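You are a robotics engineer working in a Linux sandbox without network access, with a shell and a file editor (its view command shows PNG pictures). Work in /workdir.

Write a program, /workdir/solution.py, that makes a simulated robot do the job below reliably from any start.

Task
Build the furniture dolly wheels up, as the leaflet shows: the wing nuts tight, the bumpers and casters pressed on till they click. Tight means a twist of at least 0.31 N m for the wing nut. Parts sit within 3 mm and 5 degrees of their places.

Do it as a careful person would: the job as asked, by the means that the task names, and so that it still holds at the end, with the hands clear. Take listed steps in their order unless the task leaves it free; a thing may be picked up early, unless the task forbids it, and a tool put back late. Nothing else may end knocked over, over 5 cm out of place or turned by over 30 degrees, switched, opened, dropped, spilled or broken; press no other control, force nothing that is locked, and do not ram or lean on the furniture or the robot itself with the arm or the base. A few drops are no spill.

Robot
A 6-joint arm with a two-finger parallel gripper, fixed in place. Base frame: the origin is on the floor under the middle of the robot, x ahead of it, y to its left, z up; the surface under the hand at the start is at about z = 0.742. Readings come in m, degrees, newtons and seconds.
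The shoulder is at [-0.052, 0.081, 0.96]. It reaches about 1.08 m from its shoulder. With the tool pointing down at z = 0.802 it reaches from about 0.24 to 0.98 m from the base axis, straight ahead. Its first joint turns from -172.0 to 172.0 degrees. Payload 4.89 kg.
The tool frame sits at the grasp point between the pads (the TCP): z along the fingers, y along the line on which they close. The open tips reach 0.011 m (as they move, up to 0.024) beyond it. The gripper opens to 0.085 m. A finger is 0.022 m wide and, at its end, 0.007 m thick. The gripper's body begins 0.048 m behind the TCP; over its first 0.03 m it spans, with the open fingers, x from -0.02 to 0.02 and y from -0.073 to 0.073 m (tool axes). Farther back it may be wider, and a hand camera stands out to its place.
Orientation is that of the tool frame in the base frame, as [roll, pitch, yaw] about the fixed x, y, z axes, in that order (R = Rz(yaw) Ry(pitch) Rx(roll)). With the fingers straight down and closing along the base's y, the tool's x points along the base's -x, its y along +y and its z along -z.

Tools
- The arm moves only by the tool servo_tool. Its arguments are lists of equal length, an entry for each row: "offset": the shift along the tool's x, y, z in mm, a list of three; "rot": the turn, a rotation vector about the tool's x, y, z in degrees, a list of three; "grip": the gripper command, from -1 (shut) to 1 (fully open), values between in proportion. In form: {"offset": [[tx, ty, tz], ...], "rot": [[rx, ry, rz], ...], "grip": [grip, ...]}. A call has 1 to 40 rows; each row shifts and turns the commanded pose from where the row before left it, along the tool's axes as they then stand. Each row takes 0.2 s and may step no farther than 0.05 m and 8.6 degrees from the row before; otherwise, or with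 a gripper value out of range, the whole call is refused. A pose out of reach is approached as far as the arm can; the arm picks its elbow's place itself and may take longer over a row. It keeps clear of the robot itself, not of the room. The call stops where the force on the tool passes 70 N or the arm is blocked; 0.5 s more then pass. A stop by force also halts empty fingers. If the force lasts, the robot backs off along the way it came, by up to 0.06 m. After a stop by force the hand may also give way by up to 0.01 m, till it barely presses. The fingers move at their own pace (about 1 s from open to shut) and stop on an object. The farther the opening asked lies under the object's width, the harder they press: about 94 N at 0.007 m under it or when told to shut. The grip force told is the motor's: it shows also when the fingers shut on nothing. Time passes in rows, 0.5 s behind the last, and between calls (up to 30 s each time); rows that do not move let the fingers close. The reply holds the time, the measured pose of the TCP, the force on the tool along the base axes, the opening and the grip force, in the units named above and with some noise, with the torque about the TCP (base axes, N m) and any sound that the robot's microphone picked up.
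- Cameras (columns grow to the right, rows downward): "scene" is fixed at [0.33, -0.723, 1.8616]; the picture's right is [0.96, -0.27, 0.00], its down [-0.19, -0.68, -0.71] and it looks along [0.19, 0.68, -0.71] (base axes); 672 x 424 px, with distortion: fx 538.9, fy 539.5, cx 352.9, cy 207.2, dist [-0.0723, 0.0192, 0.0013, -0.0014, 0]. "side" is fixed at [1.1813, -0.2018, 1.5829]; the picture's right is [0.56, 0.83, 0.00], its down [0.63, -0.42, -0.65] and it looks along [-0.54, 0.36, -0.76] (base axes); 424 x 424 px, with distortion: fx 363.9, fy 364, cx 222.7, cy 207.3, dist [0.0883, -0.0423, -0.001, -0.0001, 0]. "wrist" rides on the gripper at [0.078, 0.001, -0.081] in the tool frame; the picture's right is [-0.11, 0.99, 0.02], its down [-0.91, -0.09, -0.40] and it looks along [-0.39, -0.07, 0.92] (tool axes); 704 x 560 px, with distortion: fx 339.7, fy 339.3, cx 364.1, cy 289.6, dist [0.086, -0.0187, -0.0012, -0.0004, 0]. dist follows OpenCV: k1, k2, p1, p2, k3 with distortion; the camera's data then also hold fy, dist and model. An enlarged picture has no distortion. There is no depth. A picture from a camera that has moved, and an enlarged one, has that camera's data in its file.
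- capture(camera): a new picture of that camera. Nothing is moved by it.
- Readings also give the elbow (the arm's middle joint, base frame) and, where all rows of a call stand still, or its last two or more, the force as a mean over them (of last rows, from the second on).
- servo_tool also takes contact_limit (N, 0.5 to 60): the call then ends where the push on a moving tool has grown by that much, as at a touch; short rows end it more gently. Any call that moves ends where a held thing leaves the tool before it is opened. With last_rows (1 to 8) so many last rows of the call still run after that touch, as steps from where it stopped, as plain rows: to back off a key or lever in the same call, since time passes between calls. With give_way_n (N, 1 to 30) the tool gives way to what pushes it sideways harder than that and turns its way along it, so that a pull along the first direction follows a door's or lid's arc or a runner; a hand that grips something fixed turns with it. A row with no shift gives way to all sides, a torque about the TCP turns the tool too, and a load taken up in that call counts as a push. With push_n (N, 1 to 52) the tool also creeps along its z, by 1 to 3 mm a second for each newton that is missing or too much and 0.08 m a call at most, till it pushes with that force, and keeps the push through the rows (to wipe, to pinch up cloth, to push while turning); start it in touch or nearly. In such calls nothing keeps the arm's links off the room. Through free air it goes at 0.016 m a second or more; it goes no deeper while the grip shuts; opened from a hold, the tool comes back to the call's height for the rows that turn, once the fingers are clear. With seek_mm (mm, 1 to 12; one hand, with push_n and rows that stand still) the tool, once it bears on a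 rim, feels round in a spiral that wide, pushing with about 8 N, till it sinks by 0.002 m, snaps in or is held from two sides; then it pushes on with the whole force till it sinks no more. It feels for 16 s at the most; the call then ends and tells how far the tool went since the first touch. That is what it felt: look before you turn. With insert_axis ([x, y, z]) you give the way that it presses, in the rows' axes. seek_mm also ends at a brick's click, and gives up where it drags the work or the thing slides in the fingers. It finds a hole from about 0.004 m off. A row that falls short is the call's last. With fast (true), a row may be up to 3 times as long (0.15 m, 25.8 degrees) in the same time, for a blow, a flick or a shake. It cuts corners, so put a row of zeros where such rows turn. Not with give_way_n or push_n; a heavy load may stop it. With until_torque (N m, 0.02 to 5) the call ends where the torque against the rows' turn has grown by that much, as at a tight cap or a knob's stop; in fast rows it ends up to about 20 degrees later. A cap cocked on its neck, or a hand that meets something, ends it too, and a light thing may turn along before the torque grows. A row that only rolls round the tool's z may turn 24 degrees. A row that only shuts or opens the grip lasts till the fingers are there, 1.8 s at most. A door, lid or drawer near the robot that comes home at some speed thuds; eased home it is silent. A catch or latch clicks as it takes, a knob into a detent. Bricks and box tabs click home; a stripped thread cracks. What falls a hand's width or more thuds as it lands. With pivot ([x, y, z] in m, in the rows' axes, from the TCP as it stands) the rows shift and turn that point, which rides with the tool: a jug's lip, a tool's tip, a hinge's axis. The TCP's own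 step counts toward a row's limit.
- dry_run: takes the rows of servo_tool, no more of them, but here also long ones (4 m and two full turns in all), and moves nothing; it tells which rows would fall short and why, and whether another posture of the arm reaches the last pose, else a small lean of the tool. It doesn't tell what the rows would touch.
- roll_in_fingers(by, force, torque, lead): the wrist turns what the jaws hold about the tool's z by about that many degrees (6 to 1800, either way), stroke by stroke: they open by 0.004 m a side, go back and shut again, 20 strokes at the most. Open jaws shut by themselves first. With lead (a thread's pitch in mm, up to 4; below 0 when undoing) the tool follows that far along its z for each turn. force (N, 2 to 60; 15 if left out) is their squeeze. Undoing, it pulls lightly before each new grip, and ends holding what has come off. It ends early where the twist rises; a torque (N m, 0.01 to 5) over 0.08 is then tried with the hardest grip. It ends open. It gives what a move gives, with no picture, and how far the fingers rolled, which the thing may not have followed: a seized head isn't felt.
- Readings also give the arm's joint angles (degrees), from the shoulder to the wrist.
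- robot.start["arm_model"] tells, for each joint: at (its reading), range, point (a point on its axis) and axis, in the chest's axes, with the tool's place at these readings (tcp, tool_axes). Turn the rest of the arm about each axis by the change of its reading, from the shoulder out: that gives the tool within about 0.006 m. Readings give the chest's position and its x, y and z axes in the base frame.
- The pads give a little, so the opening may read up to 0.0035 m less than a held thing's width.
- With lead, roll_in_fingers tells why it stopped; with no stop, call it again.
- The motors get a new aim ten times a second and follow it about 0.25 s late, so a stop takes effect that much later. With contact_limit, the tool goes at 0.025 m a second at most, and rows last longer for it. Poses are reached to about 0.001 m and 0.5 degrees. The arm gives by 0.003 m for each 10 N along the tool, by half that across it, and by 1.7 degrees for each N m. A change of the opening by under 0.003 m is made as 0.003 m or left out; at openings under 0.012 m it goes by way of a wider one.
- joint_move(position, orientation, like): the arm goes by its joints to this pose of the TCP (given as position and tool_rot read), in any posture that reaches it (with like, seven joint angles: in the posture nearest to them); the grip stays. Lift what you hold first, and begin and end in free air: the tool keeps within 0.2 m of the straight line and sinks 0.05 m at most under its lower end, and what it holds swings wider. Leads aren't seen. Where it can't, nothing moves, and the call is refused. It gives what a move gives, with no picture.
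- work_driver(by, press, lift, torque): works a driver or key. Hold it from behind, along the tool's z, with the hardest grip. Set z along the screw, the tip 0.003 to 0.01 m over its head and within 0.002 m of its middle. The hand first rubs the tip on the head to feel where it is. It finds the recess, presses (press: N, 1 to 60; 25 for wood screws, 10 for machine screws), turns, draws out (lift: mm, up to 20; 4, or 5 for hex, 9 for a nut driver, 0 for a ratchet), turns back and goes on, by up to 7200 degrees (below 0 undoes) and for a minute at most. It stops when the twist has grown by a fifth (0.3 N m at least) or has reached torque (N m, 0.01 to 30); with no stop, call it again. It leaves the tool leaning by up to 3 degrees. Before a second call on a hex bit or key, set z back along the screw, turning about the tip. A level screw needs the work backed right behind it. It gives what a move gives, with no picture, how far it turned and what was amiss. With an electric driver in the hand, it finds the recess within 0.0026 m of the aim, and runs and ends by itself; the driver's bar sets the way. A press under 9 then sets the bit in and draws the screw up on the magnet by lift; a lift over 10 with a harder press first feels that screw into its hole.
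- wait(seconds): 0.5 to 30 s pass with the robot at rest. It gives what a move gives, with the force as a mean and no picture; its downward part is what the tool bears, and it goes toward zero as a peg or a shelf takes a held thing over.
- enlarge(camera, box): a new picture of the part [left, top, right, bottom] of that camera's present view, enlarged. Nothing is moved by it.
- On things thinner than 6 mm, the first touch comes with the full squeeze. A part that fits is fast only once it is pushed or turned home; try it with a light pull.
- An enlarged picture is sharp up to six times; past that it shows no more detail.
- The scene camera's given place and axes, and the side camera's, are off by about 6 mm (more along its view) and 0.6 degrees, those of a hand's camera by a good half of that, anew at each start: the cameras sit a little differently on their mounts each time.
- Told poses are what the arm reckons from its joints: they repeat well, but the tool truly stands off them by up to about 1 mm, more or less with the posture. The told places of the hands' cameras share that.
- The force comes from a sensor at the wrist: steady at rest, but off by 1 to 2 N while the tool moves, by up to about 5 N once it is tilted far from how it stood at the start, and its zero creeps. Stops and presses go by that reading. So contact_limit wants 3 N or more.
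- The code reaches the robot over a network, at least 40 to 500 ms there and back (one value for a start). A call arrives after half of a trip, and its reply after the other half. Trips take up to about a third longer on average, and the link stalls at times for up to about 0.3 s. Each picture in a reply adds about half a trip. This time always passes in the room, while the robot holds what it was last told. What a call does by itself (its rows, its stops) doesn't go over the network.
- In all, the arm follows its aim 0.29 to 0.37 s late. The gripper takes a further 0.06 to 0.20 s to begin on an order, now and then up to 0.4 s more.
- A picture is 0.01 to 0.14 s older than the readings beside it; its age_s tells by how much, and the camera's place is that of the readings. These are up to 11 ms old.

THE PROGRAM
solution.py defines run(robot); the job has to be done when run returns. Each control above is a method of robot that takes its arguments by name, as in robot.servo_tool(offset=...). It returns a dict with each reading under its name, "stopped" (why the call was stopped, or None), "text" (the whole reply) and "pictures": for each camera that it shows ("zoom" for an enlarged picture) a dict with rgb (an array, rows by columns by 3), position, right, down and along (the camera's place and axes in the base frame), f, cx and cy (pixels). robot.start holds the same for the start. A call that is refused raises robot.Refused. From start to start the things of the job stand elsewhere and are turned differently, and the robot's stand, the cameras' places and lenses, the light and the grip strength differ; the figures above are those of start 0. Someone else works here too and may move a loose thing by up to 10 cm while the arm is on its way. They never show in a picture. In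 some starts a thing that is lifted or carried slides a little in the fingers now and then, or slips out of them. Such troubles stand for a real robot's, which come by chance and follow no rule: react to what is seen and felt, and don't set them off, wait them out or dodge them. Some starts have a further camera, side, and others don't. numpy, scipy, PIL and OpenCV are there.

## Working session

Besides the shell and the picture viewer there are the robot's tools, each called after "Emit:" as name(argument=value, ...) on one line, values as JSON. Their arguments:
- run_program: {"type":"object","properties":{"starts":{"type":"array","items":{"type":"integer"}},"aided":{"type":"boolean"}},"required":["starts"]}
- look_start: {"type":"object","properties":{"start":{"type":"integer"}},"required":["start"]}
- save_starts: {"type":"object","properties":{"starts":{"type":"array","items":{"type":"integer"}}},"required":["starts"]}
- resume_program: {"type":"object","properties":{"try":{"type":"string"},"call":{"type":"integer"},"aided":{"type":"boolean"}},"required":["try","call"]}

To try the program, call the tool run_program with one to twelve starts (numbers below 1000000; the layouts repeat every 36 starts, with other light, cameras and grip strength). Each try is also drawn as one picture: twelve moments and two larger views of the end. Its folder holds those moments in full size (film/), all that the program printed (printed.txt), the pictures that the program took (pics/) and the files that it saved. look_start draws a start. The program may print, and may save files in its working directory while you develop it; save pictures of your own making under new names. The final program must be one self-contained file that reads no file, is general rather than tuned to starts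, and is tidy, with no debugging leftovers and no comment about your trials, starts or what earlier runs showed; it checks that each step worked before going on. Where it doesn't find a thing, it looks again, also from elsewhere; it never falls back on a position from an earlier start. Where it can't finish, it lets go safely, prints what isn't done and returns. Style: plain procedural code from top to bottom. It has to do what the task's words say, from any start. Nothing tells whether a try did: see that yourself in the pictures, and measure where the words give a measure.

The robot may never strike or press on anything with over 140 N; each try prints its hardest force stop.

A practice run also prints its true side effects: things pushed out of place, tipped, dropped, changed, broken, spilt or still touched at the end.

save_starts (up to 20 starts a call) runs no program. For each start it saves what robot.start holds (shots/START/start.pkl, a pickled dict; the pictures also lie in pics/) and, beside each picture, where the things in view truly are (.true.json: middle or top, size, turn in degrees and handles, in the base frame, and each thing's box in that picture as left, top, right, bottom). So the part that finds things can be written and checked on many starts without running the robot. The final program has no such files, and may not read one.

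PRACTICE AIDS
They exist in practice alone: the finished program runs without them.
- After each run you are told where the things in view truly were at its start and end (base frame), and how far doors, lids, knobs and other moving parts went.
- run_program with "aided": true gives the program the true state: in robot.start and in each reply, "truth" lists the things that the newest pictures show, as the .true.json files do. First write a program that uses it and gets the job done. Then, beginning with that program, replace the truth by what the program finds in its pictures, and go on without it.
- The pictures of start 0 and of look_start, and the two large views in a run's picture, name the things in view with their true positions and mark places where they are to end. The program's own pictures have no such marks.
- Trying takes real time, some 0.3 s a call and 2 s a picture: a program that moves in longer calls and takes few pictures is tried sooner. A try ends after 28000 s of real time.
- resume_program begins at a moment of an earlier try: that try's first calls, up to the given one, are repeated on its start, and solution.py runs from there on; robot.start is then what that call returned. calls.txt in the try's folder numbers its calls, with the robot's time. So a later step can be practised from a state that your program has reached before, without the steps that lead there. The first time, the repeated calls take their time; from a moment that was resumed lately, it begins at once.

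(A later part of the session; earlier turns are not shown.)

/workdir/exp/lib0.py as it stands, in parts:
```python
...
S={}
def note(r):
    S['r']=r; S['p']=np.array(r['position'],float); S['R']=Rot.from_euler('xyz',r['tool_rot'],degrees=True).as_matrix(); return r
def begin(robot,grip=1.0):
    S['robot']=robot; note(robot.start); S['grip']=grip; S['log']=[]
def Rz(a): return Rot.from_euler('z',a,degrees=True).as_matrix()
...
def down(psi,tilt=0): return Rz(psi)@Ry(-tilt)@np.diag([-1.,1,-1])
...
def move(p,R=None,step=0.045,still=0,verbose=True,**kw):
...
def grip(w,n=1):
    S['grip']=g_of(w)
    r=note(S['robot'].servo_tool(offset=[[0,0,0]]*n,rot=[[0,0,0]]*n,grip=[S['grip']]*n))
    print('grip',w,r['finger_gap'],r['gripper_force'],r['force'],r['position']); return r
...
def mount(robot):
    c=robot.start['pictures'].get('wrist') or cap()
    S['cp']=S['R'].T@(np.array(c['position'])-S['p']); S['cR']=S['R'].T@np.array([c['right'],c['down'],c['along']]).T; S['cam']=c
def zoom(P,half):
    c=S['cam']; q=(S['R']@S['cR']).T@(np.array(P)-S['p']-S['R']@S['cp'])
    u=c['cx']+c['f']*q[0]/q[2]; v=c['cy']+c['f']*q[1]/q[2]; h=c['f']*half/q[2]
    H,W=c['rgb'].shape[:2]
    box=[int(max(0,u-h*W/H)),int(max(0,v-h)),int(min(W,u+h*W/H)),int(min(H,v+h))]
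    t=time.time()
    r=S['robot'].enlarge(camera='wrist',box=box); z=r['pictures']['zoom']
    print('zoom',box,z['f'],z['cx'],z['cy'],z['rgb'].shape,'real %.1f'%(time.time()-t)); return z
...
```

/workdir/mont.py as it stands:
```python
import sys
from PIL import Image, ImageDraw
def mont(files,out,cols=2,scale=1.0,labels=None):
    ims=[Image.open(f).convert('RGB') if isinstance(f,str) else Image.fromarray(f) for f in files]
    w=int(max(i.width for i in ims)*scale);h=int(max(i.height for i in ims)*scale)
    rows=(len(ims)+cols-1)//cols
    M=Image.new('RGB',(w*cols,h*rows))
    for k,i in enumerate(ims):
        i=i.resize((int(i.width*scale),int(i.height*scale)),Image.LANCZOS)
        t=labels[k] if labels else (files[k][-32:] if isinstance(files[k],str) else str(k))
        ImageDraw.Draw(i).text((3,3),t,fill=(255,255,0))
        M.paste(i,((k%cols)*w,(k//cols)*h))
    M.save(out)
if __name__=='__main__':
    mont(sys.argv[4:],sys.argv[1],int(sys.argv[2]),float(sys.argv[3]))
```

Emit:
run_program(starts=[0])

```text
start 0: the program ran to its end; ended at 56 s after 48 calls; force stops 0; side effects: none; picture: runs/003_start0/film.png
truly, at the start (base frame, m): caster batten middle [0.403, 0.501, 0.755], turned 30.0 degrees; caster batten middle [0.353, 0.588, 0.755], turned 35.0 degrees; washer middle [0.632, -0.079, 0.764], turned -31.0 degrees; washer middle [0.695, -0.026, 0.764], turned 135.0 degrees; washer middle [0.761, 0.028, 0.764], turned 120.0 degrees; washer middle [0.822, 0.08, 0.764], turned -45.0 degrees; corner bumper middle [0.243, 0.635, 0.75], turned 12.0 degrees; wing nut middle [0.701, -0.192, 0.753], turned 83.0 degrees; caster middle [0.583, -0.02, 0.781], turned -50.0 degrees; corner bumper middle [0.379, 0.713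, 0.75], turned -139.0 degrees; wing nut middle [0.962, -0.05, 0.753], turned -158.0 degrees; caster middle [0.426, 0.166, 0.758], turned -37.0 degrees; corner bumper middle [0.596, 0.783, 0.75], turned 166.0 degrees; wing nut middle [0.856, -0.152, 0.753], turned 111.0 degrees; caster middle [0.711, 0.086, 0.781], turned -50.0 degrees; corner bumper middle [0.698, 0.479, 0.75], turned 132.0 degrees
truly, at the end (base frame, m): caster batten middle [0.403, 0.501, 0.755], turned 30.0 degrees; caster batten middle [0.353, 0.588, 0.755], turned 35.0 degrees; washer middle [0.632, -0.079, 0.764], turned -31.0 degrees; washer middle [0.695, -0.026, 0.764], turned 135.0 degrees; washer middle [0.761, 0.028, 0.764], turned 120.0 degrees; washer middle [0.822, 0.08, 0.764], turned -45.0 degrees; corner bumper middle [0.243, 0.635, 0.75], turned 12.0 degrees; wing nut middle [0.701, -0.192, 0.753], turned 83.0 degrees; caster middle [0.583, -0.02, 0.781], turned -50.0 degrees; corner bumper middle [0.379, 0.713, 0.75], turned -139.0 degrees; wing nut middle [0.962, -0.05, 0.753], turned -158.0 degrees; caster middle [0.426, 0.166, 0.758], turned -37.0 degrees; corner bumper middle [0.596, 0.783, 0.75], turned 166.0 degrees; wing nut middle [0.856, -0.152, 0.753], turned 111.0 degrees; caster middle [0.711, 0.086, 0.781], turned -50.0 degrees; corner bumper middle [0.698, 0.479, 0.75], turned 132.0 degrees
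l 0.7
move [ 0.523  -0.0179  0.88  ] err mm [-0.3 -0.3 -0.4] deg [-0.11 -0.2   0.16] F [0.0, -0.3, 0.8] gap 0.0851 None rows 5 dt 2.8 real 0.9 []
zoom [289, 309, 501, 478] 1139.0 250.6 -60.1 (563, 704, 3) real 0.9
move [ 0.5227 -0.0182  0.95  ] err mm [0.  0.3 0.4] deg [0. 0. 0.] F [0.2, -0.4, -0.2] gap 0.0851 None rows 2 dt 1.8 real 0.7 []
move [ 0.7727 -0.0298  0.8827] err mm [ 0.4  0.3 -0.4] deg [-0.09  0.2  -0.16] F [-0.7, 0.0, 0.3] gap 0.0851 None rows 7 dt 2.3 real 1.1 []
zoom [303, 87, 443, 198] 1726.1 307.2 1012.6 (563, 704, 3) real 0.8
move [ 0.635  -0.0238  0.844 ] err mm [-0.2 -1.  -0.9] deg [-0.1   0.    0.34] F [-0.1, 0.5, -0.2] gap 0.0851 None rows 5 dt 3.0 real 1.1 []
zoom [332, 344, 460, 445] 1880.6 177.3 -292.0 (563, 704, 3) real 0.6
move [ 0.6348 -0.0248  0.95  ] err mm [-0.4  0.2  0.2] deg [0. 0. 0.] F [0.4, 0.2, 0.1] gap 0.0851 None rows 3 dt 1.9 real 0.8 []
move [ 0.7758 -0.2135  0.8717] err mm [-0.1 -1.1 -0. ] deg [ 0.14 -0.25  0.12] F [-0.9, -0.1, 0.3] gap 0.0851 None rows 7 dt 2.4 real 1.1 []
zoom [305, 85, 445, 196] 1726.1 297.3 1022.2 (563, 704, 3) real 0.7
move [ 0.6431 -0.1762  0.833 ] err mm [0.6 0.6 0.3] deg [-0.29  0.08 -0.38] F [0.6, -0.1, 0.1] gap 0.0851 None rows 5 dt 2.9 real 1.0 []
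zoom [331, 342, 458, 443] 1894.6 183.9 -285.6 (563, 704, 3) real 0.7
move [ 0.6437 -0.1756  0.95  ] err mm [-0.4  0.2  0.4] deg [0. 0. 0.] F [0.4, -0.6, -0.2] gap 0.0851 None rows 3 dt 1.9 real 0.8 []
move [0.2717 0.7073 0.8687] err mm [-1.4 -0.5  3.8] deg [ 0.09 -0.04 -0.06] F [-1.0, 0.2, 0.1] gap 0.0851 None rows 23 dt 5.5 real 2.6 []
zoom [292, 80, 451, 207] 1519.4 319.3 919.7 (563, 704, 3) real 0.7
move [0.2216 0.579  0.83  ] err mm [0.2 0.2 0. ] deg [ 0.32 -0.01 -0.06] F [-0.2, -0.9, 0.4] gap 0.0851 None rows 5 dt 2.7 real 0.9 []
zoom [320, 333, 468, 451] 1626.5 210.5 -202.1 (563, 704, 3) real 0.7
move [0.2218 0.5792 0.95  ] err mm [ 0.2 -0.1 -0.1] deg [-0.  -0.  -0.1] F [0.0, -0.3, 0.1] gap 0.0851 None rows 3 dt 2.0 real 0.7 []
grip 0.07 0.0704 0.0 [-0.2, -0.5, 0.2] [0.222, 0.5792, 0.95]
grip 0.05 0.0506 0.0 [-0.2, -0.1, 0.2] [0.222, 0.5792, 0.95]
grip 0.03 0.0304 0.1 [-0.1, 0.0, 0.3] [0.222, 0.5792, 0.95]
grip 0.02 0.0205 0.2 [-0.4, -0.4, 0.2] [0.222, 0.5792, 0.95]
grip 0.01 0.0102 0.0 [-0.2, -0.4, 0.4] [0.222, 0.5792, 0.95]
grip 0 0.0 68.6 [-0.1, -0.4, 0.1] [0.222, 0.5792, 0.95]
would fall short: row 1 (row 1: joint 3 at its end (1 is at the shoulder); short by 0.306 m and 0.0 degrees; no clear posture reaches the last pose from here)
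```

```bash
cd /workdir; ls runs; cat runs/003_start0/printed.txt; ls runs/003_start0/pics
```

```text
002_start0
003_start0
/workdir/runs/003_start0
[ 0.07779849  0.00093579 -0.0813    ] [[-0.10873452 -0.91354537 -0.39188334]
 [ 0.99371174 -0.08939457 -0.06718407]
 [ 0.0264     -0.3967      0.9175    ]]
move [0.5  0.3  1.15] err mm [ 0.  -0.7  0.7] deg [-0. -0.  0.] F [-0.1, -0.1, -0.3] gap 0.0851 None rows 8 dt 2.6 real 1.2 []
clock: 2.6
position: [0.5, 0.2993, 1.1507]
tool_rot: [-180.0, 0.0, -150.0]
force: [-0.1, -0.1, -0.3]
wrist_torque: [0.01, 0.01, 0.0]
finger_gap: 0.0851
gripper_force: 0.1
joint angles: [19.7, 3.1, 0.0, 85.6, 88.7, 90.0, -10.3]
elbow: [0.0801, 0.0141, 1.384]
joints allow a turn about the tool's z of: [180.0, -160.0]
chest position: [-0.0001, 0.0001, 0.9602]
chest axes: [[1.0, -0.0001, 0.0], [0.0001, 1.0, 0.0], [0.0, 0.0, 1.0]]
dict_keys(['stopped', 'text', 'clock', 'position', 'tool_rot', 'force', 'wrist_torque', 'finger_gap', 'gripper_force', 'joint angles', 'elbow', "joints allow a turn about the tool's z of", 'chest position', 'chest axes', 'pictures'])
taken dict_keys(['stopped', 'text', 'taken', 'pictures'])
{'position': array([0.4318, 0.262 , 1.2316]), 'right': array([-0.4025,  0.915 , -0.0271]), 'down': array([0.8366, 0.3796, 0.3949]), 'along': array([ 0.3717,  0.1362, -0.9183]), 'f': 339.7, 'cx': 364.1, 'cy': 289.6, 'fy': 339.3, 'dist': array([ 0.086 , -0.0187, -0.0012, -0.0004,  0.    ]), 'model': 'radial', 'age_s': 0.092}
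clock: 4.4
position: [0.4997, 0.2997, 1.1506]
tool_rot: [-179.9, 0.0, -150.1]
force: [0.2, -0.1, -0.1]
mean force: [0.12, -0.12, -0.23]
wrist_torque: [0.0, 0.05, 0.0]
finger_gap: 0.0851
gripper_force: 0.1
joint angles: [19.8, 3.1, 0.0, 85.7, 88.8, 90.1, -10.2]
elbow: [0.0801, 0.0141, 1.384]
chest position: [-0.0001, 0.0001, 0.9602]
chest axes: [[1.0, 0.0, 0.0], [0.0, 1.0, 0.0], [0.0, 0.0, 1.0]]
1.05 times; it has an f, cx and cy of its own
{'position': array([0.4317, 0.2621, 1.2316]), 'right': array([-0.4022,  0.9152, -0.027 ]), 'down': array([0.8366, 0.3794, 0.395 ]), 'along': array([ 0.3718,  0.1362, -0.9183]), 'f': 357.1, 'cx': 362.5, 'cy': 289.7, 'age_s': 0.08}
move [0.4997 0.2997 0.95  ] err mm [-0.2  0.7 -0.1] deg [-0.05  0.09  0.  ] F [-0.5, -0.2, 0.2] gap 0.0851 None rows 5 dt 2.3 real 0.9 []
move [0.4988 0.1934 0.8767] err mm [-0.1  0.2  0.2] deg [ 0.11 -0.28  0.11] F [-0.1, -0.1, 0.1] gap 0.0851 None rows 4 dt 1.6 real 1.0 []
zoom [233, 30, 513, 252] 867.0 329.8 646.5 (563, 704, 3) real 0.7
move [0.3701 0.1442 0.838 ] err mm [-0.3  0.2  0.3] deg [-0.07  0.19  0.21] F [0.7, -0.4, 0.2] gap 0.0851 None rows 5 dt 2.9 real 0.9 []
zoom [267, 293, 520, 495] 957.2 271.7 -5.6 (563, 704, 3) real 0.7
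move [0.3698 0.1444 0.95  ] err mm [-0.8 -0.8  0.2] deg [-0.06 -0.13  0.  ] F [-0.2, -0.5, 0.0] gap 0.0851 None rows 3 dt 1.9 real 0.7 []
move [ 0.6607 -0.0236  0.9187] err mm [ 0.7 -1.2 -1.2] deg [ 0.31  0.19 -0.44] F [0.1, -0.4, -0.2] gap 0.0851 None rows 9 dt 2.7 real 1.4 []
zoom [256, 49, 490, 235] 1034.6 325.5 716.8 (563, 704, 3) real 0.7
move [ 0.523  -0.0179  0.88  ] err mm [-0.3 -0.3 -0.4] deg [-0.11 -0.2   0.16] F [0.0, -0.3, 0.8] gap 0.0851 None rows 5 dt 2.8 real 0.9 []
zoom [289, 309, 501, 478] 1139.0 250.6 -60.1 (563, 704, 3) real 0.9
move [ 0.5227 -0.0182  0.95  ] err mm [0.  0.3 0.4] deg [0. 0. 0.] F [0.2, -0.4, -0.2] gap 0.0851 None rows 2 dt 1.8 real 0.7 []
move [ 0.7727 -0.0298  0.8827] err mm [ 0.4  0.3 -0.4] deg [-0.09  0.2  -0.16] F [-0.7, 0.0, 0.3] gap 0.0851 None rows 7 dt 2.3 real 1.1 []
zoom [303, 87, 443, 198] 1726.1 307.2 1012.6 (563, 704, 3) real 0.8
move [ 0.635  -0.0238  0.844 ] err mm [-0.2 -1.  -0.9] deg [-0.1   0.    0.34] F [-0.1, 0.5, -0.2] gap 0.0851 None rows 5 dt 3.0 real 1.1 []
zoom [332, 344, 460, 445] 1880.6 177.3 -292.0 (563, 704, 3) real 0.6
move [ 0.6348 -0.0248  0.95  ] err mm [-0.4  0.2  0.2] deg [0. 0. 0.] F [0.4, 0.2, 0.1] gap 0.0851 None rows 3 dt 1.9 real 0.8 []
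move [ 0.7758 -0.2135  0.8717] err mm [-0.1 -1.1 -0. ] deg [ 0.14 -0.25  0.12] F [-0.9, -0.1, 0.3] gap 0.0851 None rows 7 dt 2.4 real 1.1 []
zoom [305, 85, 445, 196] 1726.1 297.3 1022.2 (563, 704, 3) real 0.7
move [ 0.6431 -0.1762  0.833 ] err mm [0.6 0.6 0.3] deg [-0.29  0.08 -0.38] F [0.6, -0.1, 0.1] gap 0.0851 None rows 5 dt 2.9 real 1.0 []
zoom [331, 342, 458, 443] 1894.6 183.9 -285.6 (563, 704, 3) real 0.7
move [ 0.6437 -0.1756  0.95  ] err mm [-0.4  0.2  0.4] deg [0. 0. 0.] F [0.4, -0.6, -0.2] gap 0.0851 None rows 3 dt 1.9 real 0.8 []
move [0.2717 0.7073 0.8687] err mm [-1.4 -0.5  3.8] deg [ 0.09 -0.04 -0.06] F [-1.0, 0.2, 0.1] gap 0.0851 None rows 23 dt 5.5 real 2.6 []
zoom [292, 80, 451, 207] 1519.4 319.3 919.7 (563, 704, 3) real 0.7
move [0.2216 0.579  0.83  ] err mm [0.2 0.2 0. ] deg [ 0.32 -0.01 -0.06] F [-0.2, -0.9, 0.4] gap 0.0851 None rows 5 dt 2.7 real 0.9 []
zoom [320, 333, 468, 451] 1626.5 210.5 -202.1 (563, 704, 3) real 0.7
move [0.2218 0.5792 0.95  ] err mm [ 0.2 -0.1 -0.1] deg [-0.  -0.  -0.1] F [0.0, -0.3, 0.1] gap 0.0851 None rows 3 dt 2.0 real 0.7 []
grip 0.07 0.0704 0.0 [-0.2, -0.5, 0.2] [0.222, 0.5792, 0.95]
grip 0.05 0.0506 0.0 [-0.2, -0.1, 0.2] [0.222, 0.5792, 0.95]
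grip 0.03 0.0304 0.1 [-0.1, 0.0, 0.3] [0.222, 0.5792, 0.95]
grip 0.02 0.0205 0.2 [-0.4, -0.4, 0.2] [0.222, 0.5792, 0.95]
grip 0.01 0.0102 0.0 [-0.2, -0.4, 0.4] [0.222, 0.5792, 0.95]
grip 0 0.0 68.6 [-0.1, -0.4, 0.1] [0.222, 0.5792, 0.95]
would fall short: row 1 (row 1: joint 3 at its end (1 is at the shoulder); short by 0.306 m and 0.0 degrees; no clear posture reaches the last pose from here)
000_scene.json
000_scene.png
000_side.json
000_side.png
000_wrist.json
000_wrist.png
002_wrist.json
002_wrist.png
004_zoom.json
004_zoom.png
008_wrist.json
008_wrist.png
009_zoom.json
009_zoom.png
011_zoom.json
011_zoom.png
015_wrist.json
015_wrist.png
016_zoom.json
016_zoom.png
019_zoom.json
019_zoom.png
022_wrist.json
022_wrist.png
023_zoom.json
023_zoom.png
026_zoom.json
026_zoom.png
030_wrist.json
030_wrist.png
031_zoom.json
031_zoom.png
033_zoom.json
033_zoom.png
037_wrist.json
037_wrist.png
038_zoom.json
038_zoom.png
040_zoom.json
040_zoom.png
044_wrist.json
044_wrist.png
046_wrist.json
046_wrist.png
048_wrist.json
048_wrist.png
051_wrist.json
051_wrist.png
053_wrist.json
053_wrist.png
055_wrist.json
055_wrist.png
```

```bash
cd /workdir && python3 mont.py v/a.png 3 0.9 runs/003_start0/pics/{009,011,016,019,023,026,031,033,040}_zoom.png; python3 mont.py v/b.png 3 0.7 runs/003_start0/pics/{004_zoom,008_wrist,022_wrist,046_wrist,051_wrist,055_wrist}.png
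```

```text
(no output)
```

View /workdir/v/a.png

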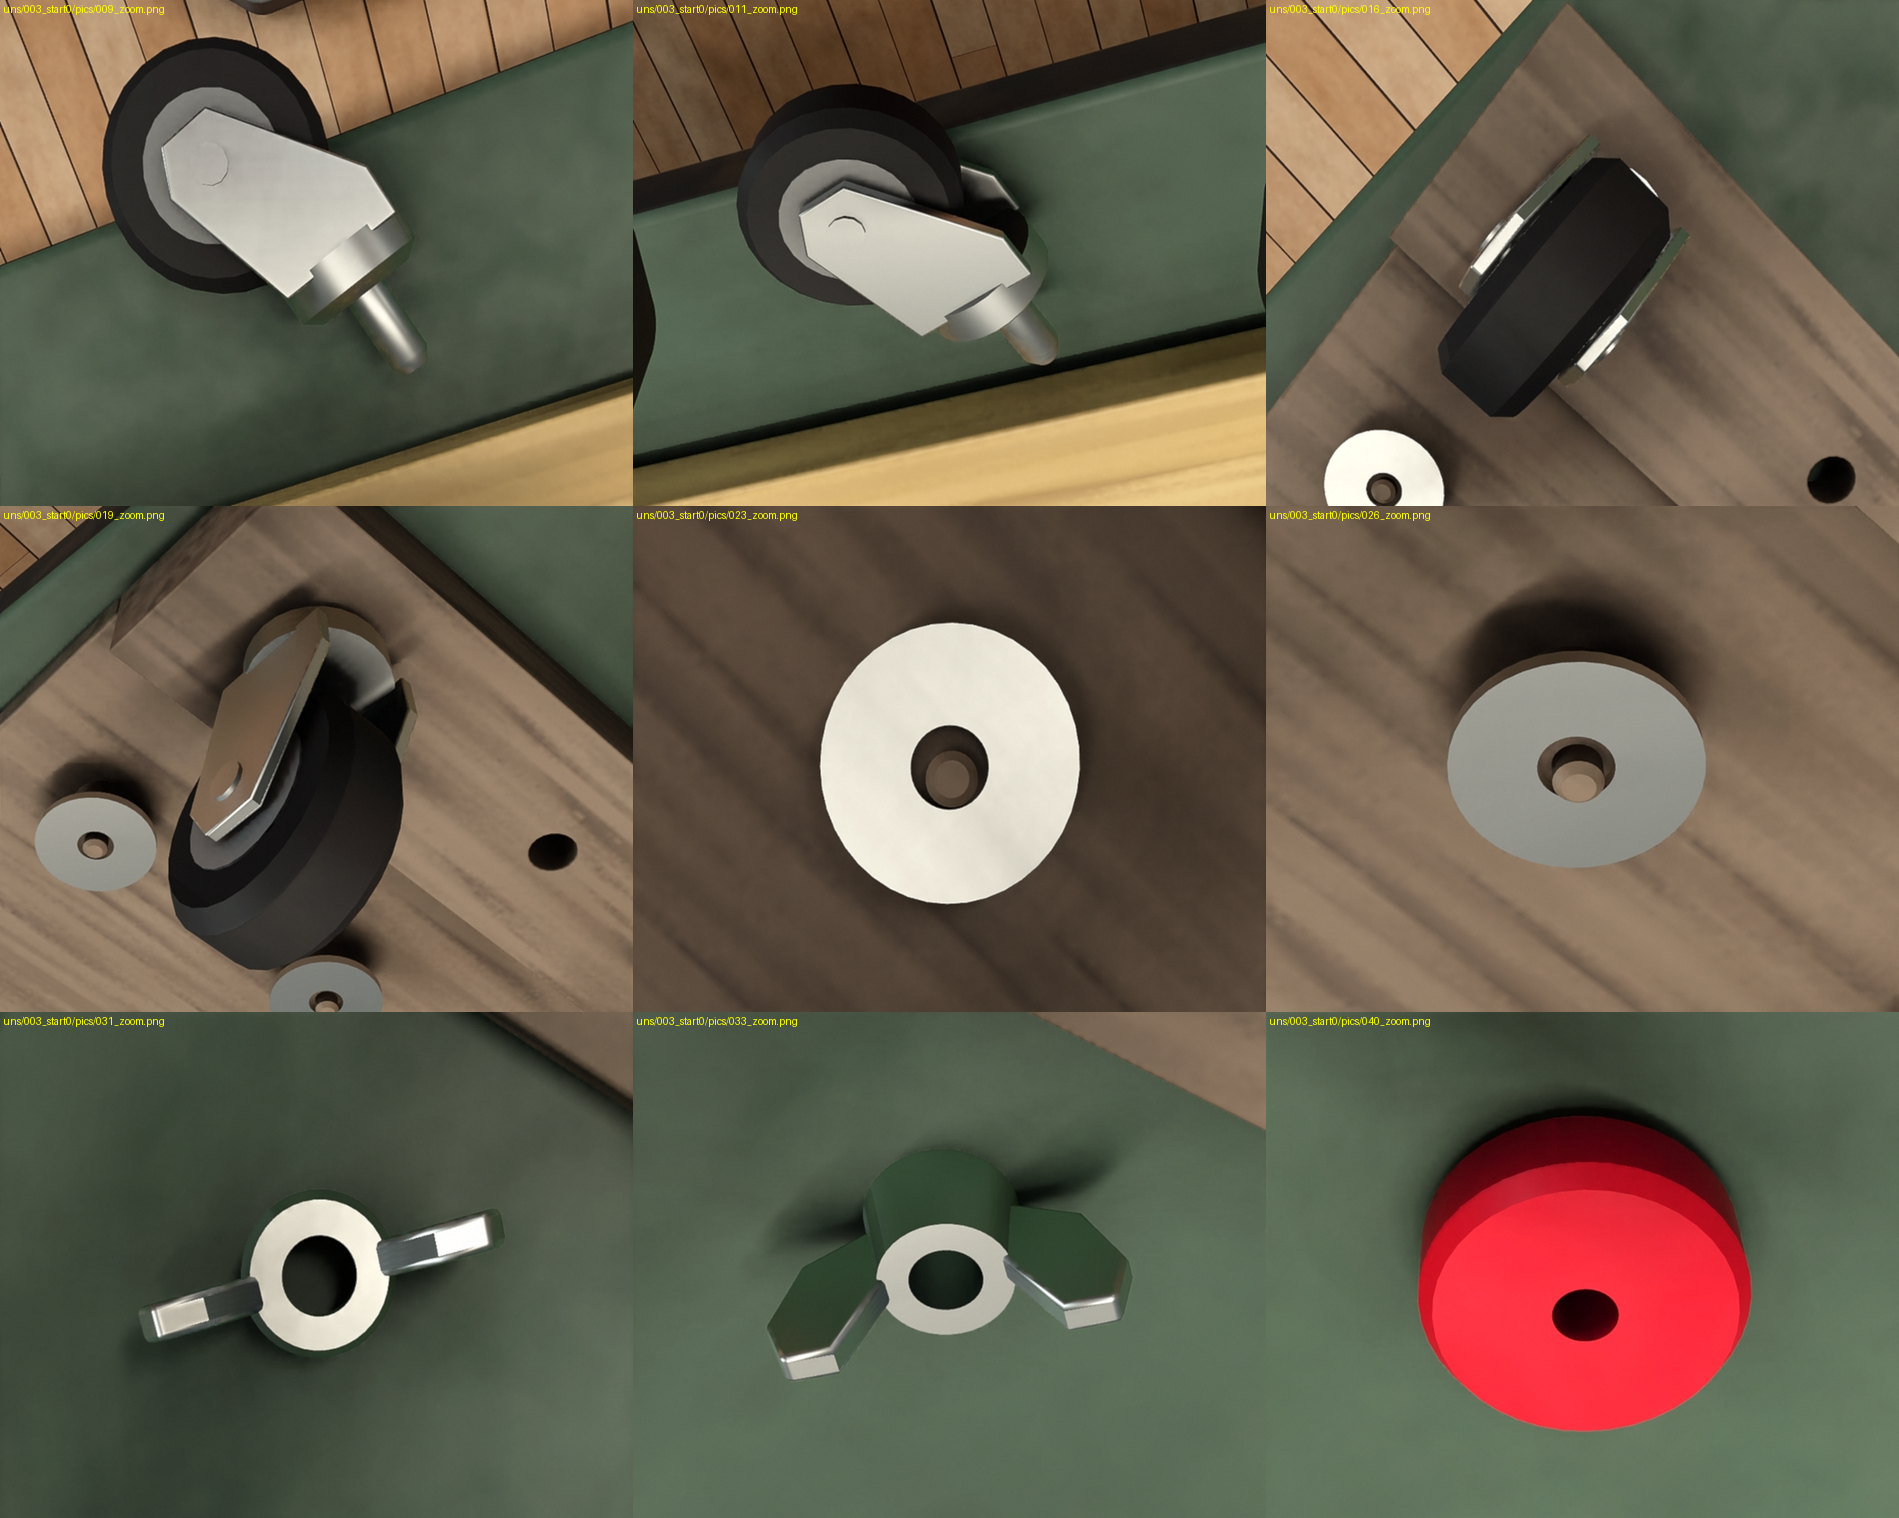

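View /workdir/v/b.png

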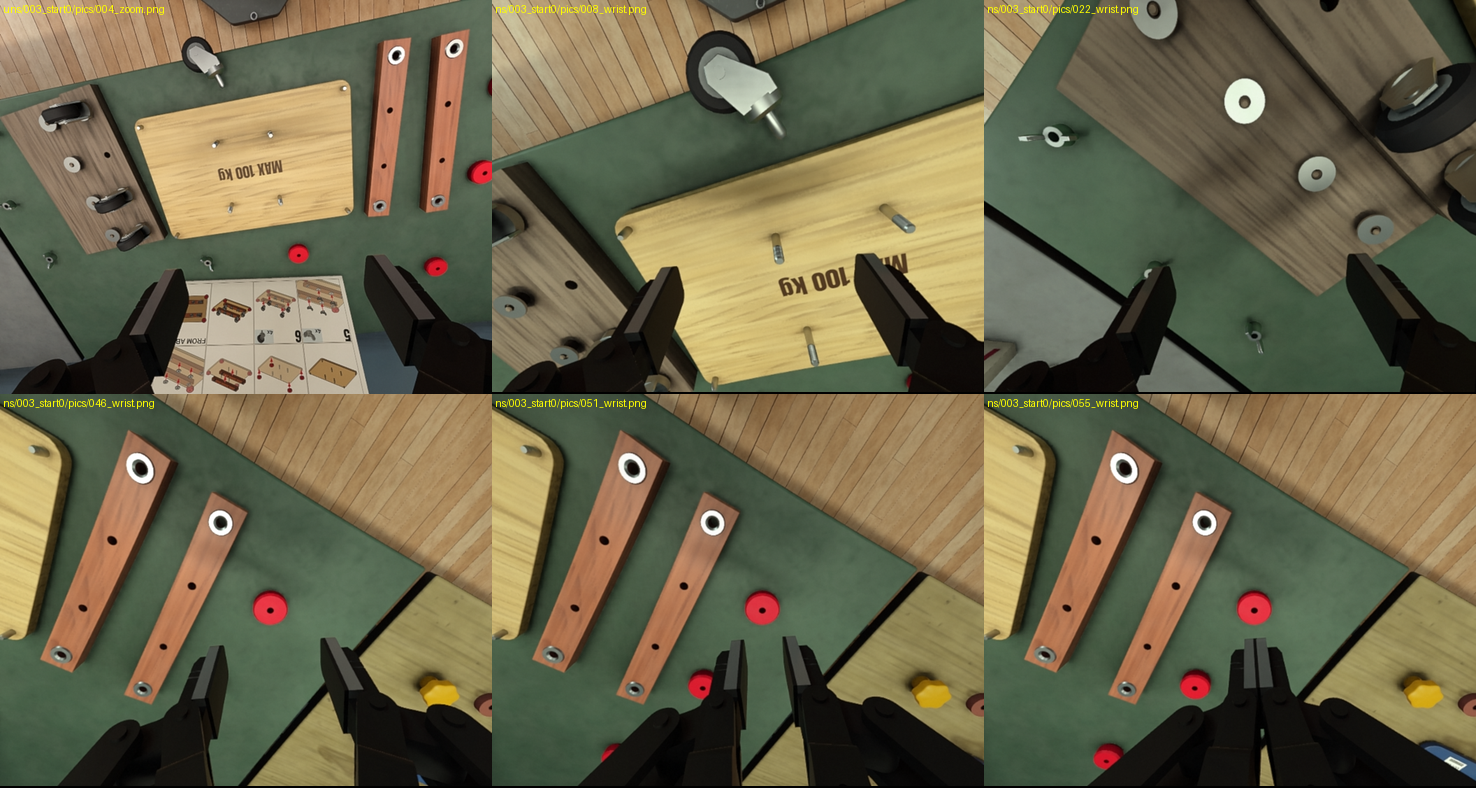

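```bash
cd /workdir && cat > exp/e2.py <<'E'
D=[]
def keep(tag,z):
    D.append(dict(tag=tag,pic=z,p=S['p'].copy(),R=S['R'].copy(),q=S['r']['joint angles'],gap=S['r']['finger_gap']))
def wide(tag): keep(tag,S['robot'].enlarge(camera='wrist',box=[0,0,704,560])['pictures']['zoom'])
def view(tag,P,half,psi,el,d,tilt=0):
    R=down(psi,tilt); ray=Rz(psi)@np.array([np.sin(np.radians(el)),0,-np.cos(np.radians(el))])
    move(np.array(P)-d*ray-R@S['cp'],R,still=3,verbose=False); keep(tag,zoom(P,half))
def ext(cam,P,half,tag):
    c=S['robot'].start['pictures'][cam]; q=np.array([c['right'],c['down'],c['along']])@(np.array(P)-c['position'])
    u=c['cx']+c['f']*q[0]/q[2]; v=c['cy']+c['f']*q[1]/q[2]; h=c['f']*half/q[2]; H,W=c['rgb'].shape[:2]
    keep(tag,S['robot'].enlarge(camera=cam,box=[int(max(0,u-h*W/H)),int(max(0,v-h)),int(min(W,u+h*W/H)),int(min(H,v+h))])['pictures']['zoom'])
def run(robot):
    begin(robot); mount(robot)
    C=np.array([0.565,0.275,0.757])
    move([0.5,0.3,1.0],down(30),still=3)
    T=np.array([0.5,0.3,1.0])
    for k in range(3): move(T,down(30),still=1)
    for d in [0.0005,0.0005,0.001,0.002,-0.0005,-0.0005,-0.003,0.01,-0.01]:
        T=T+[d,0,0]; move(T,down(30),still=1)
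    for k in range(3): move(S['p'],still=1)
    for psi,el,d,tilt in [(30,10,0.36,0),(120,10,0.40,0),(180,10,0.36,0),(30,0,0.3,-20),(-60,10,0.40,0),(-130,10,0.36,0),(30,35,0.33,25),(100,35,0.36,25),(-40,35,0.36,25)]:
        R=down(psi,tilt); ray=Rz(psi)@np.array([np.sin(np.radians(el)),0,-np.cos(np.radians(el))])
        move(C-d*ray-R@S['cp'],R,still=3); wide('cal'); keep('calz',zoom(C,0.09))
    move([0.5,0.3,1.0],down(30))
    for tag,P,h in [('lying',(0.426,0.166,0.758),0.065),('stand',(0.583,-0.02,0.80),0.055),('washer',(0.695,-0.026,0.764),0.03),('nut',(0.701,-0.192,0.753),0.03),('bumper',(0.243,0.635,0.75),0.035),('batten',(0.403,0.501,0.765),0.17),('socket',(0.403-0.114,0.501-0.066,0.765),0.04),('bolts',(0.565,0.275,0.78),0.09)]:
        psi=np.degrees(np.arctan2(P[1],P[0]))
        move([*S['p'][:2],0.97],verbose=False); move([*P[:2],0.97],down(psi),verbose=False)
        d=0.34 if h>0.1 else 0.23
        for dp,el,tilt in [(0,0,0),(0,45,25),(-90,45,25),(90,45,25)]:
            view(tag,P,h,psi+dp,el,d,tilt)
    move([*S['p'][:2],1.0],verbose=False)
    for psi in (30,120):
        move([0.55,0.1,0.92],down(psi),still=2)
        for w in (0.085,0.04):
            grip(w)
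            for cam in ('scene','side'): ext(cam,S['p']+[0,0,0.07],0.13,'hand')
    for cam in ('scene','side'): ext(cam,S['p']+[0,0,0.17],0.25,'hand')
    move([0.5,0.3,1.15],down(30,20),still=3); grip(0.085); wide('leaf')
    move([0.6,0.15,1.15],down(40,20),still=3); wide('leaf')
    move([0.4,0.45,1.15],down(10,20),still=3); wide('leaf')
    for w in (0.085,0.06,0.045,0.03,0.018,0.0):
        grip(w); keep('fingers',zoom(S['p']+S['R'][:,2]*0.01,0.05))
    pickle.dump(D,open('data.pkl','wb'))
E
cat exp/lib0.py exp/e2.py | sed "s/^    print('zoom'.*; return z/    return z/" > solution.py
```

```text
(no output)
```

Emit:
run_program(starts=[0])

```text
start 0: the program crashed; ended at 110 s after 68 calls; force stops 0; side effects: none; picture: runs/004_start0/film.png
truly, at the start (base frame, m): caster batten middle [0.403, 0.501, 0.755], turned 30.0 degrees; caster batten middle [0.353, 0.588, 0.755], turned 35.0 degrees; washer middle [0.632, -0.079, 0.764], turned -31.0 degrees; washer middle [0.695, -0.026, 0.764], turned 135.0 degrees; washer middle [0.761, 0.028, 0.764], turned 120.0 degrees; washer middle [0.822, 0.08, 0.764], turned -45.0 degrees; corner bumper middle [0.243, 0.635, 0.75], turned 12.0 degrees; wing nut middle [0.701, -0.192, 0.753], turned 83.0 degrees; caster middle [0.583, -0.02, 0.781], turned -50.0 degrees; corner bumper middle [0.379, 0.713, 0.75], turned -139.0 degrees; wing nut middle [0.962, -0.05, 0.753], turned -158.0 degrees; caster middle [0.426, 0.166, 0.758], turned -37.0 degrees; corner bumper middle [0.596, 0.783, 0.75], turned 166.0 degrees; wing nut middle [0.856, -0.152, 0.753], turned 111.0 degrees; caster middle [0.711, 0.086, 0.781], turned -50.0 degrees; corner bumper middle [0.698, 0.479, 0.75], turned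 132.0 degrees
truly, at the end (base frame, m): caster batten middle [0.403, 0.501, 0.755], turned 30.0 degrees; caster batten middle [0.353, 0.588, 0.755], turned 35.0 degrees; washer middle [0.632, -0.079, 0.764], turned -31.0 degrees; washer middle [0.695, -0.026, 0.764], turned 135.0 degrees; washer middle [0.761, 0.028, 0.764], turned 120.0 degrees; washer middle [0.822, 0.08, 0.764], turned -45.0 degrees; corner bumper middle [0.243, 0.635, 0.75], turned 12.0 degrees; wing nut middle [0.701, -0.192, 0.753], turned 83.0 degrees; caster middle [0.583, -0.02, 0.781], turned -50.0 degrees; corner bumper middle [0.379, 0.713, 0.75], turned -139.0 degrees; wing nut middle [0.962, -0.05, 0.753], turned -158.0 degrees; caster middle [0.426, 0.166, 0.758], turned -37.0 degrees; corner bumper middle [0.596, 0.783, 0.75], turned 166.0 degrees; wing nut middle [0.856, -0.152, 0.753], turned 111.0 degrees; caster middle [0.711, 0.086, 0.781], turned -50.0 degrees; corner bumper middle [0.698, 0.479, 0.75], turned 132.0 degrees
 1.0001] err mm [0. 0. 0.] deg [0. 0. 0.] F [-0.3, -0.3, 0.6] gap 0.0851 None rows 2 dt 1.3 real 0.6 []
move [0.5003 0.3002 1.0001] err mm [0. 0. 0.] deg [0. 0. 0.] F [0.0, -0.5, 0.6] gap 0.0851 None rows 2 dt 1.3 real 0.8 []
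move [0.5787 0.2818 1.0302] err mm [-0.7 -0.5  0.1] deg [ 0.19 -0.12  0.3 ] F [-0.2, -0.1, 0.0] gap 0.0851 None rows 5 dt 1.9 real 0.8 []
move [0.5616 0.2827 1.0696] err mm [0.6 0.8 0.6] deg [-0.09 -0.05 -0.6 ] F [0.8, 0.3, 0.0] gap 0.0851 None rows 15 dt 4.8 real 1.7 []
move [0.5497 0.2759 1.0302] err mm [-0.  -0.3  0.3] deg [-0.1  0.2  0.2] F [0.6, 0.1, 0.9] gap 0.0851 None rows 11 dt 4.0 real 1.6 []
move [0.6047 0.2968 0.954 ] err mm [-0.8  0.5 -0.3] deg [0.38 0.1  0.16] F [-0.2, -1.0, 1.1] gap 0.0851 None rows 22 dt 6.1 real 2.5 []
move [0.5684 0.2673 1.0696] err mm [0.5 0.4 0.3] deg [-0.26 -0.15  0.1 ] F [-1.0, -0.3, 0.4] gap 0.0851 None rows 15 dt 4.8 real 1.9 []
move [0.5545 0.2639 1.0302] err mm [-0.6  0.  -0.4] deg [ 0.05  0.22 -0.3 ] F [-0.2, -0.5, -0.5] gap 0.0851 None rows 12 dt 4.1 real 1.5 []
move [0.4924 0.232  0.9865] err mm [0.4 0.2 0.6] deg [-0.08 -0.05  0.26] F [-0.6, -0.5, 0.7] gap 0.0851 None rows 24 dt 6.6 real 2.7 []
move [0.5836 0.1751 1.0111] err mm [-0.5 -0.3  0.3] deg [-0.07 -0.2  -0.28] F [-1.8, -1.4, 0.3] gap 0.0851 None rows 12 dt 4.3 real 1.7 []
move [0.4866 0.3396 1.0111] err mm [-0.1 -0.3  0. ] deg [0.06 0.08 0.3 ] F [1.0, 1.6, 0.4] gap 0.0851 None rows 21 dt 6.1 real 2.4 []
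move [0.5 0.3 1. ] err mm [-0.4  0.4  0.4] deg [ 0.14 -0.04  0.  ] F [0.5, 0.2, 0.3] gap 0.0851 None rows 10 dt 3.8 real 1.2 []
Traceback (most recent call last):
  File "solution.py", line 78, in run
    view(tag,P,h,psi+dp,el,d,tilt)
    ~~~~^^^^^^^^^^^^^^^^^^^^^^^^^^
  File "solution.py", line 55, in view
    move(np.array(P)-d*ray-R@S['cp'],R,still=3,verbose=False); keep(tag,zoom(P,half))
                                                                        ~~~~^^^^^^^^
  File "solution.py", line 45, in zoom
    r=S['robot'].enlarge(camera='wrist',box=box); z=r['pictures']['zoom']
Refused: -26 is not a number from 0 to 560
```

```bash
cd /workdir && head -16 runs/004_start0/printed.txt | cut -c1-110; tail -8 runs/004_start0/calls.txt
```

```text
move [0.5 0.3 1. ] err mm [ 0.  -0.5  0. ] deg [ 0.14 -0.04 -0.2 ] F [0.3, -0.2, 0.1] gap 0.0851 None rows 11 
move [0.5 0.3 1. ] err mm [ 0.  -0.3  0. ] deg [-0.41  0.11  0.3 ] F [-0.9, -0.1, 0.0] gap 0.0851 None rows 2 
move [0.5 0.3 1. ] err mm [0.2 0.7 0.2] deg [ 0.14 -0.04 -0.2 ] F [-0.2, -0.2, 0.5] gap 0.0851 None rows 2 dt 
move [0.5 0.3 1. ] err mm [ 0.  -0.2  0.2] deg [ 0.14 -0.04 -0.2 ] F [-0.5, 0.0, 0.5] gap 0.0851 None rows 2 d
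move [0.5005 0.3    1.    ] err mm [-0.5 -0.2  0.1] deg [ 0.14 -0.04  0.3 ] F [-0.7, -0.2, 0.8] gap 0.0851 Non
move [0.501 0.3   1.   ] err mm [ 0.3  0.3 -0.6] deg [-0.41  0.11 -0.2 ] F [-0.2, -0.2, 0.1] gap 0.0851 None r
move [0.502 0.3   1.   ] err mm [ 0.2  0.2 -0.3] deg [ 0.14 -0.04  0.3 ] F [-0.1, 0.1, -0.2] gap 0.0851 None r
move [0.504 0.3   1.   ] err mm [-0.9 -0.1  0.5] deg [ 0.14 -0.04 -0.2 ] F [0.1, -0.6, -0.2] gap 0.0851 None r
move [0.5035 0.3    1.    ] err mm [ 0.7 -0.5 -0.5] deg [ 0.14 -0.04 -0.2 ] F [-0.4, -1.1, 0.3] gap 0.0851 Non
move [0.503 0.3   1.   ] err mm [0.2 0.1 0.4] deg [ 0.14 -0.04  0.3 ] F [-0.1, -0.4, 0.0] gap 0.0851 None rows
move [0.5 0.3 1. ] err mm [-0.1  0.5  0.3] deg [-0.27  0.07 -0.2 ] F [0.2, -0.5, -0.2] gap 0.0851 None rows 2 
move [0.51 0.3  1.  ] err mm [-0.1 -0.3 -0.6] deg [ 0.19 -0.12  0.3 ] F [-0.4, 0.1, -0.8] gap 0.0851 None rows
move [0.5 0.3 1. ] err mm [0.2 0.2 0.2] deg [-0.36  0.02 -0.2 ] F [-0.1, -0.3, 0.3] gap 0.0851 None rows 2 dt 
move [0.5002 0.3002 1.0002] err mm [ 0.1  0.  -0.1] deg [ 0.09  0.05 -0.  ] F [0.0, -0.2, 0.5] gap 0.0851 None
move [0.5003 0.3002 1.0001] err mm [0. 0. 0.] deg [0. 0. 0.] F [-0.3, -0.3, 0.6] gap 0.0851 None rows 2 dt 1.3
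move [0.5003 0.3002 1.0001] err mm [0. 0. 0.] deg [0. 0. 0.] F [0.0, -0.5, 0.6] gap 0.0851 None rows 2 dt 1.3 
60 97.8 s enlarge
61 101.8 s servo_tool
62 102.0 s enlarge
63 105.8 s servo_tool
64 106.2 s enlarge
65 107.6 s servo_tool
66 108.7 s servo_tool
67 109.7 s servo_tool
```

View /workdir/runs/004_start0/film.png

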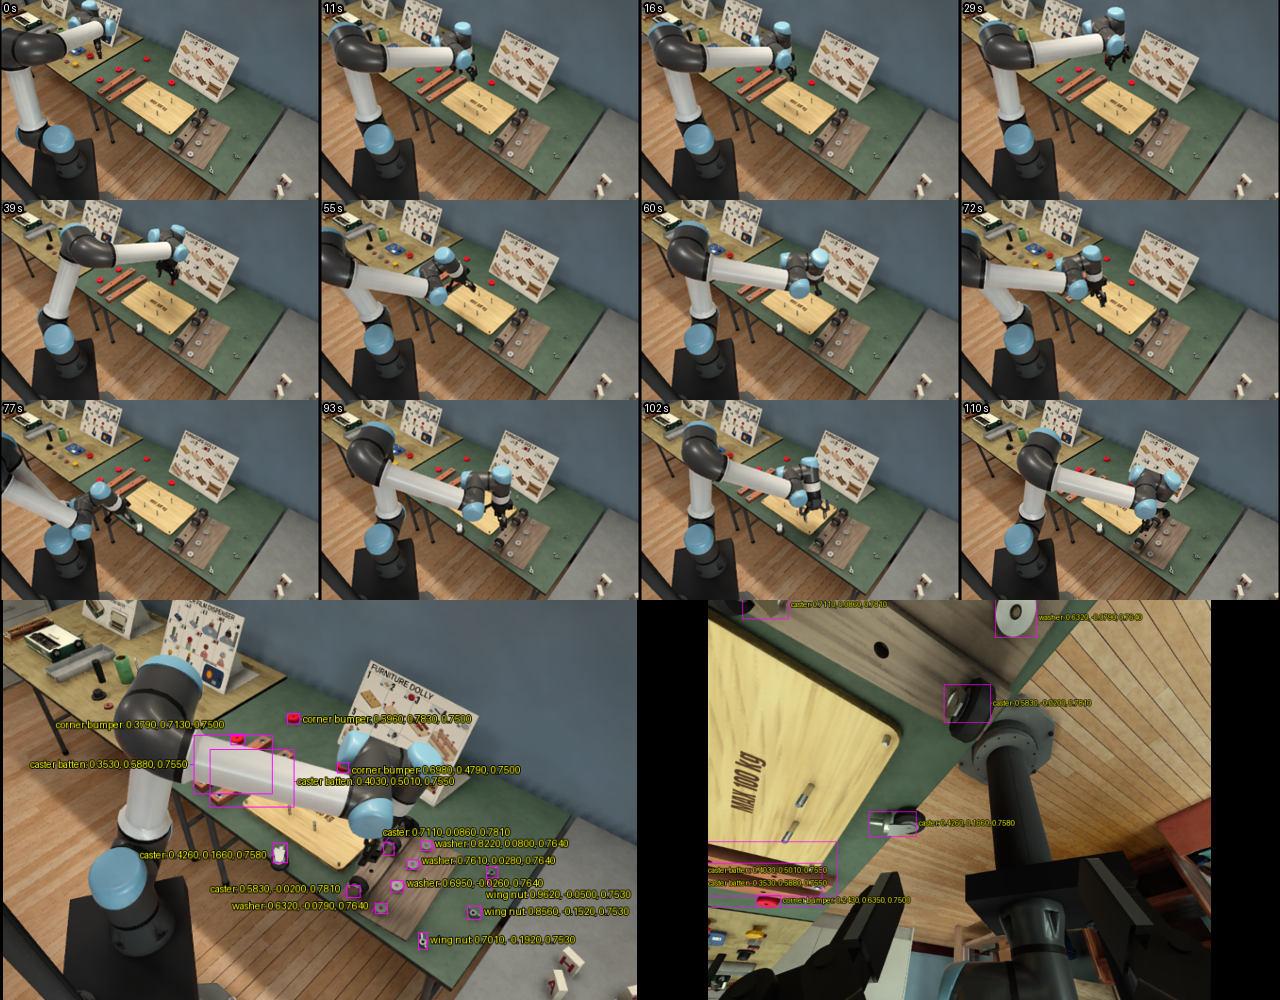

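```bash
cd /workdir && cat > exp/e3.py <<'E'
def raw(off,rot,p0,R0,**kw):
    r=note(S['robot'].servo_tool(offset=[off,[0,0,0]],rot=[rot,[0,0,0]],grip=[1,1],**kw))
    print(off,rot,'tool',np.round(R0.T@(S['p']-p0)*1000,1),'base',np.round(S['p']*1000,1),r['tool_rot'],r['joint angles'])
def run(robot):
    begin(robot); mount(robot)
    move([0.5,0.3,1.0],down(30),still=3)
    p0,R0=S['p'],S['R']
    for k in range(12): raw([0.2,0,0],[0,0,0],p0,R0)
    for k in range(8): raw([0,0.3,0],[0,0,0],p0,R0)
    for k in range(6): raw([0,-0.3,0.3],[0,0,0],p0,R0)
    for k in range(8): raw([0,0,0],[0,0,0.15],p0,R0)
    for k in range(8): raw([0,0,0],[0,0.15,0],p0,R0)
    for k in range(4): raw([3.3,0,0],[0,0,0],p0,R0)
    for k in range(4): raw([-3.3,0,0],[0,0,0],p0,R0,contact_limit=10)
    for k in range(4): raw([0.3,0,5],[0,0,0],p0,R0)
E
cat exp/lib0.py exp/e3.py > solution.py
```

```text
(no output)
```

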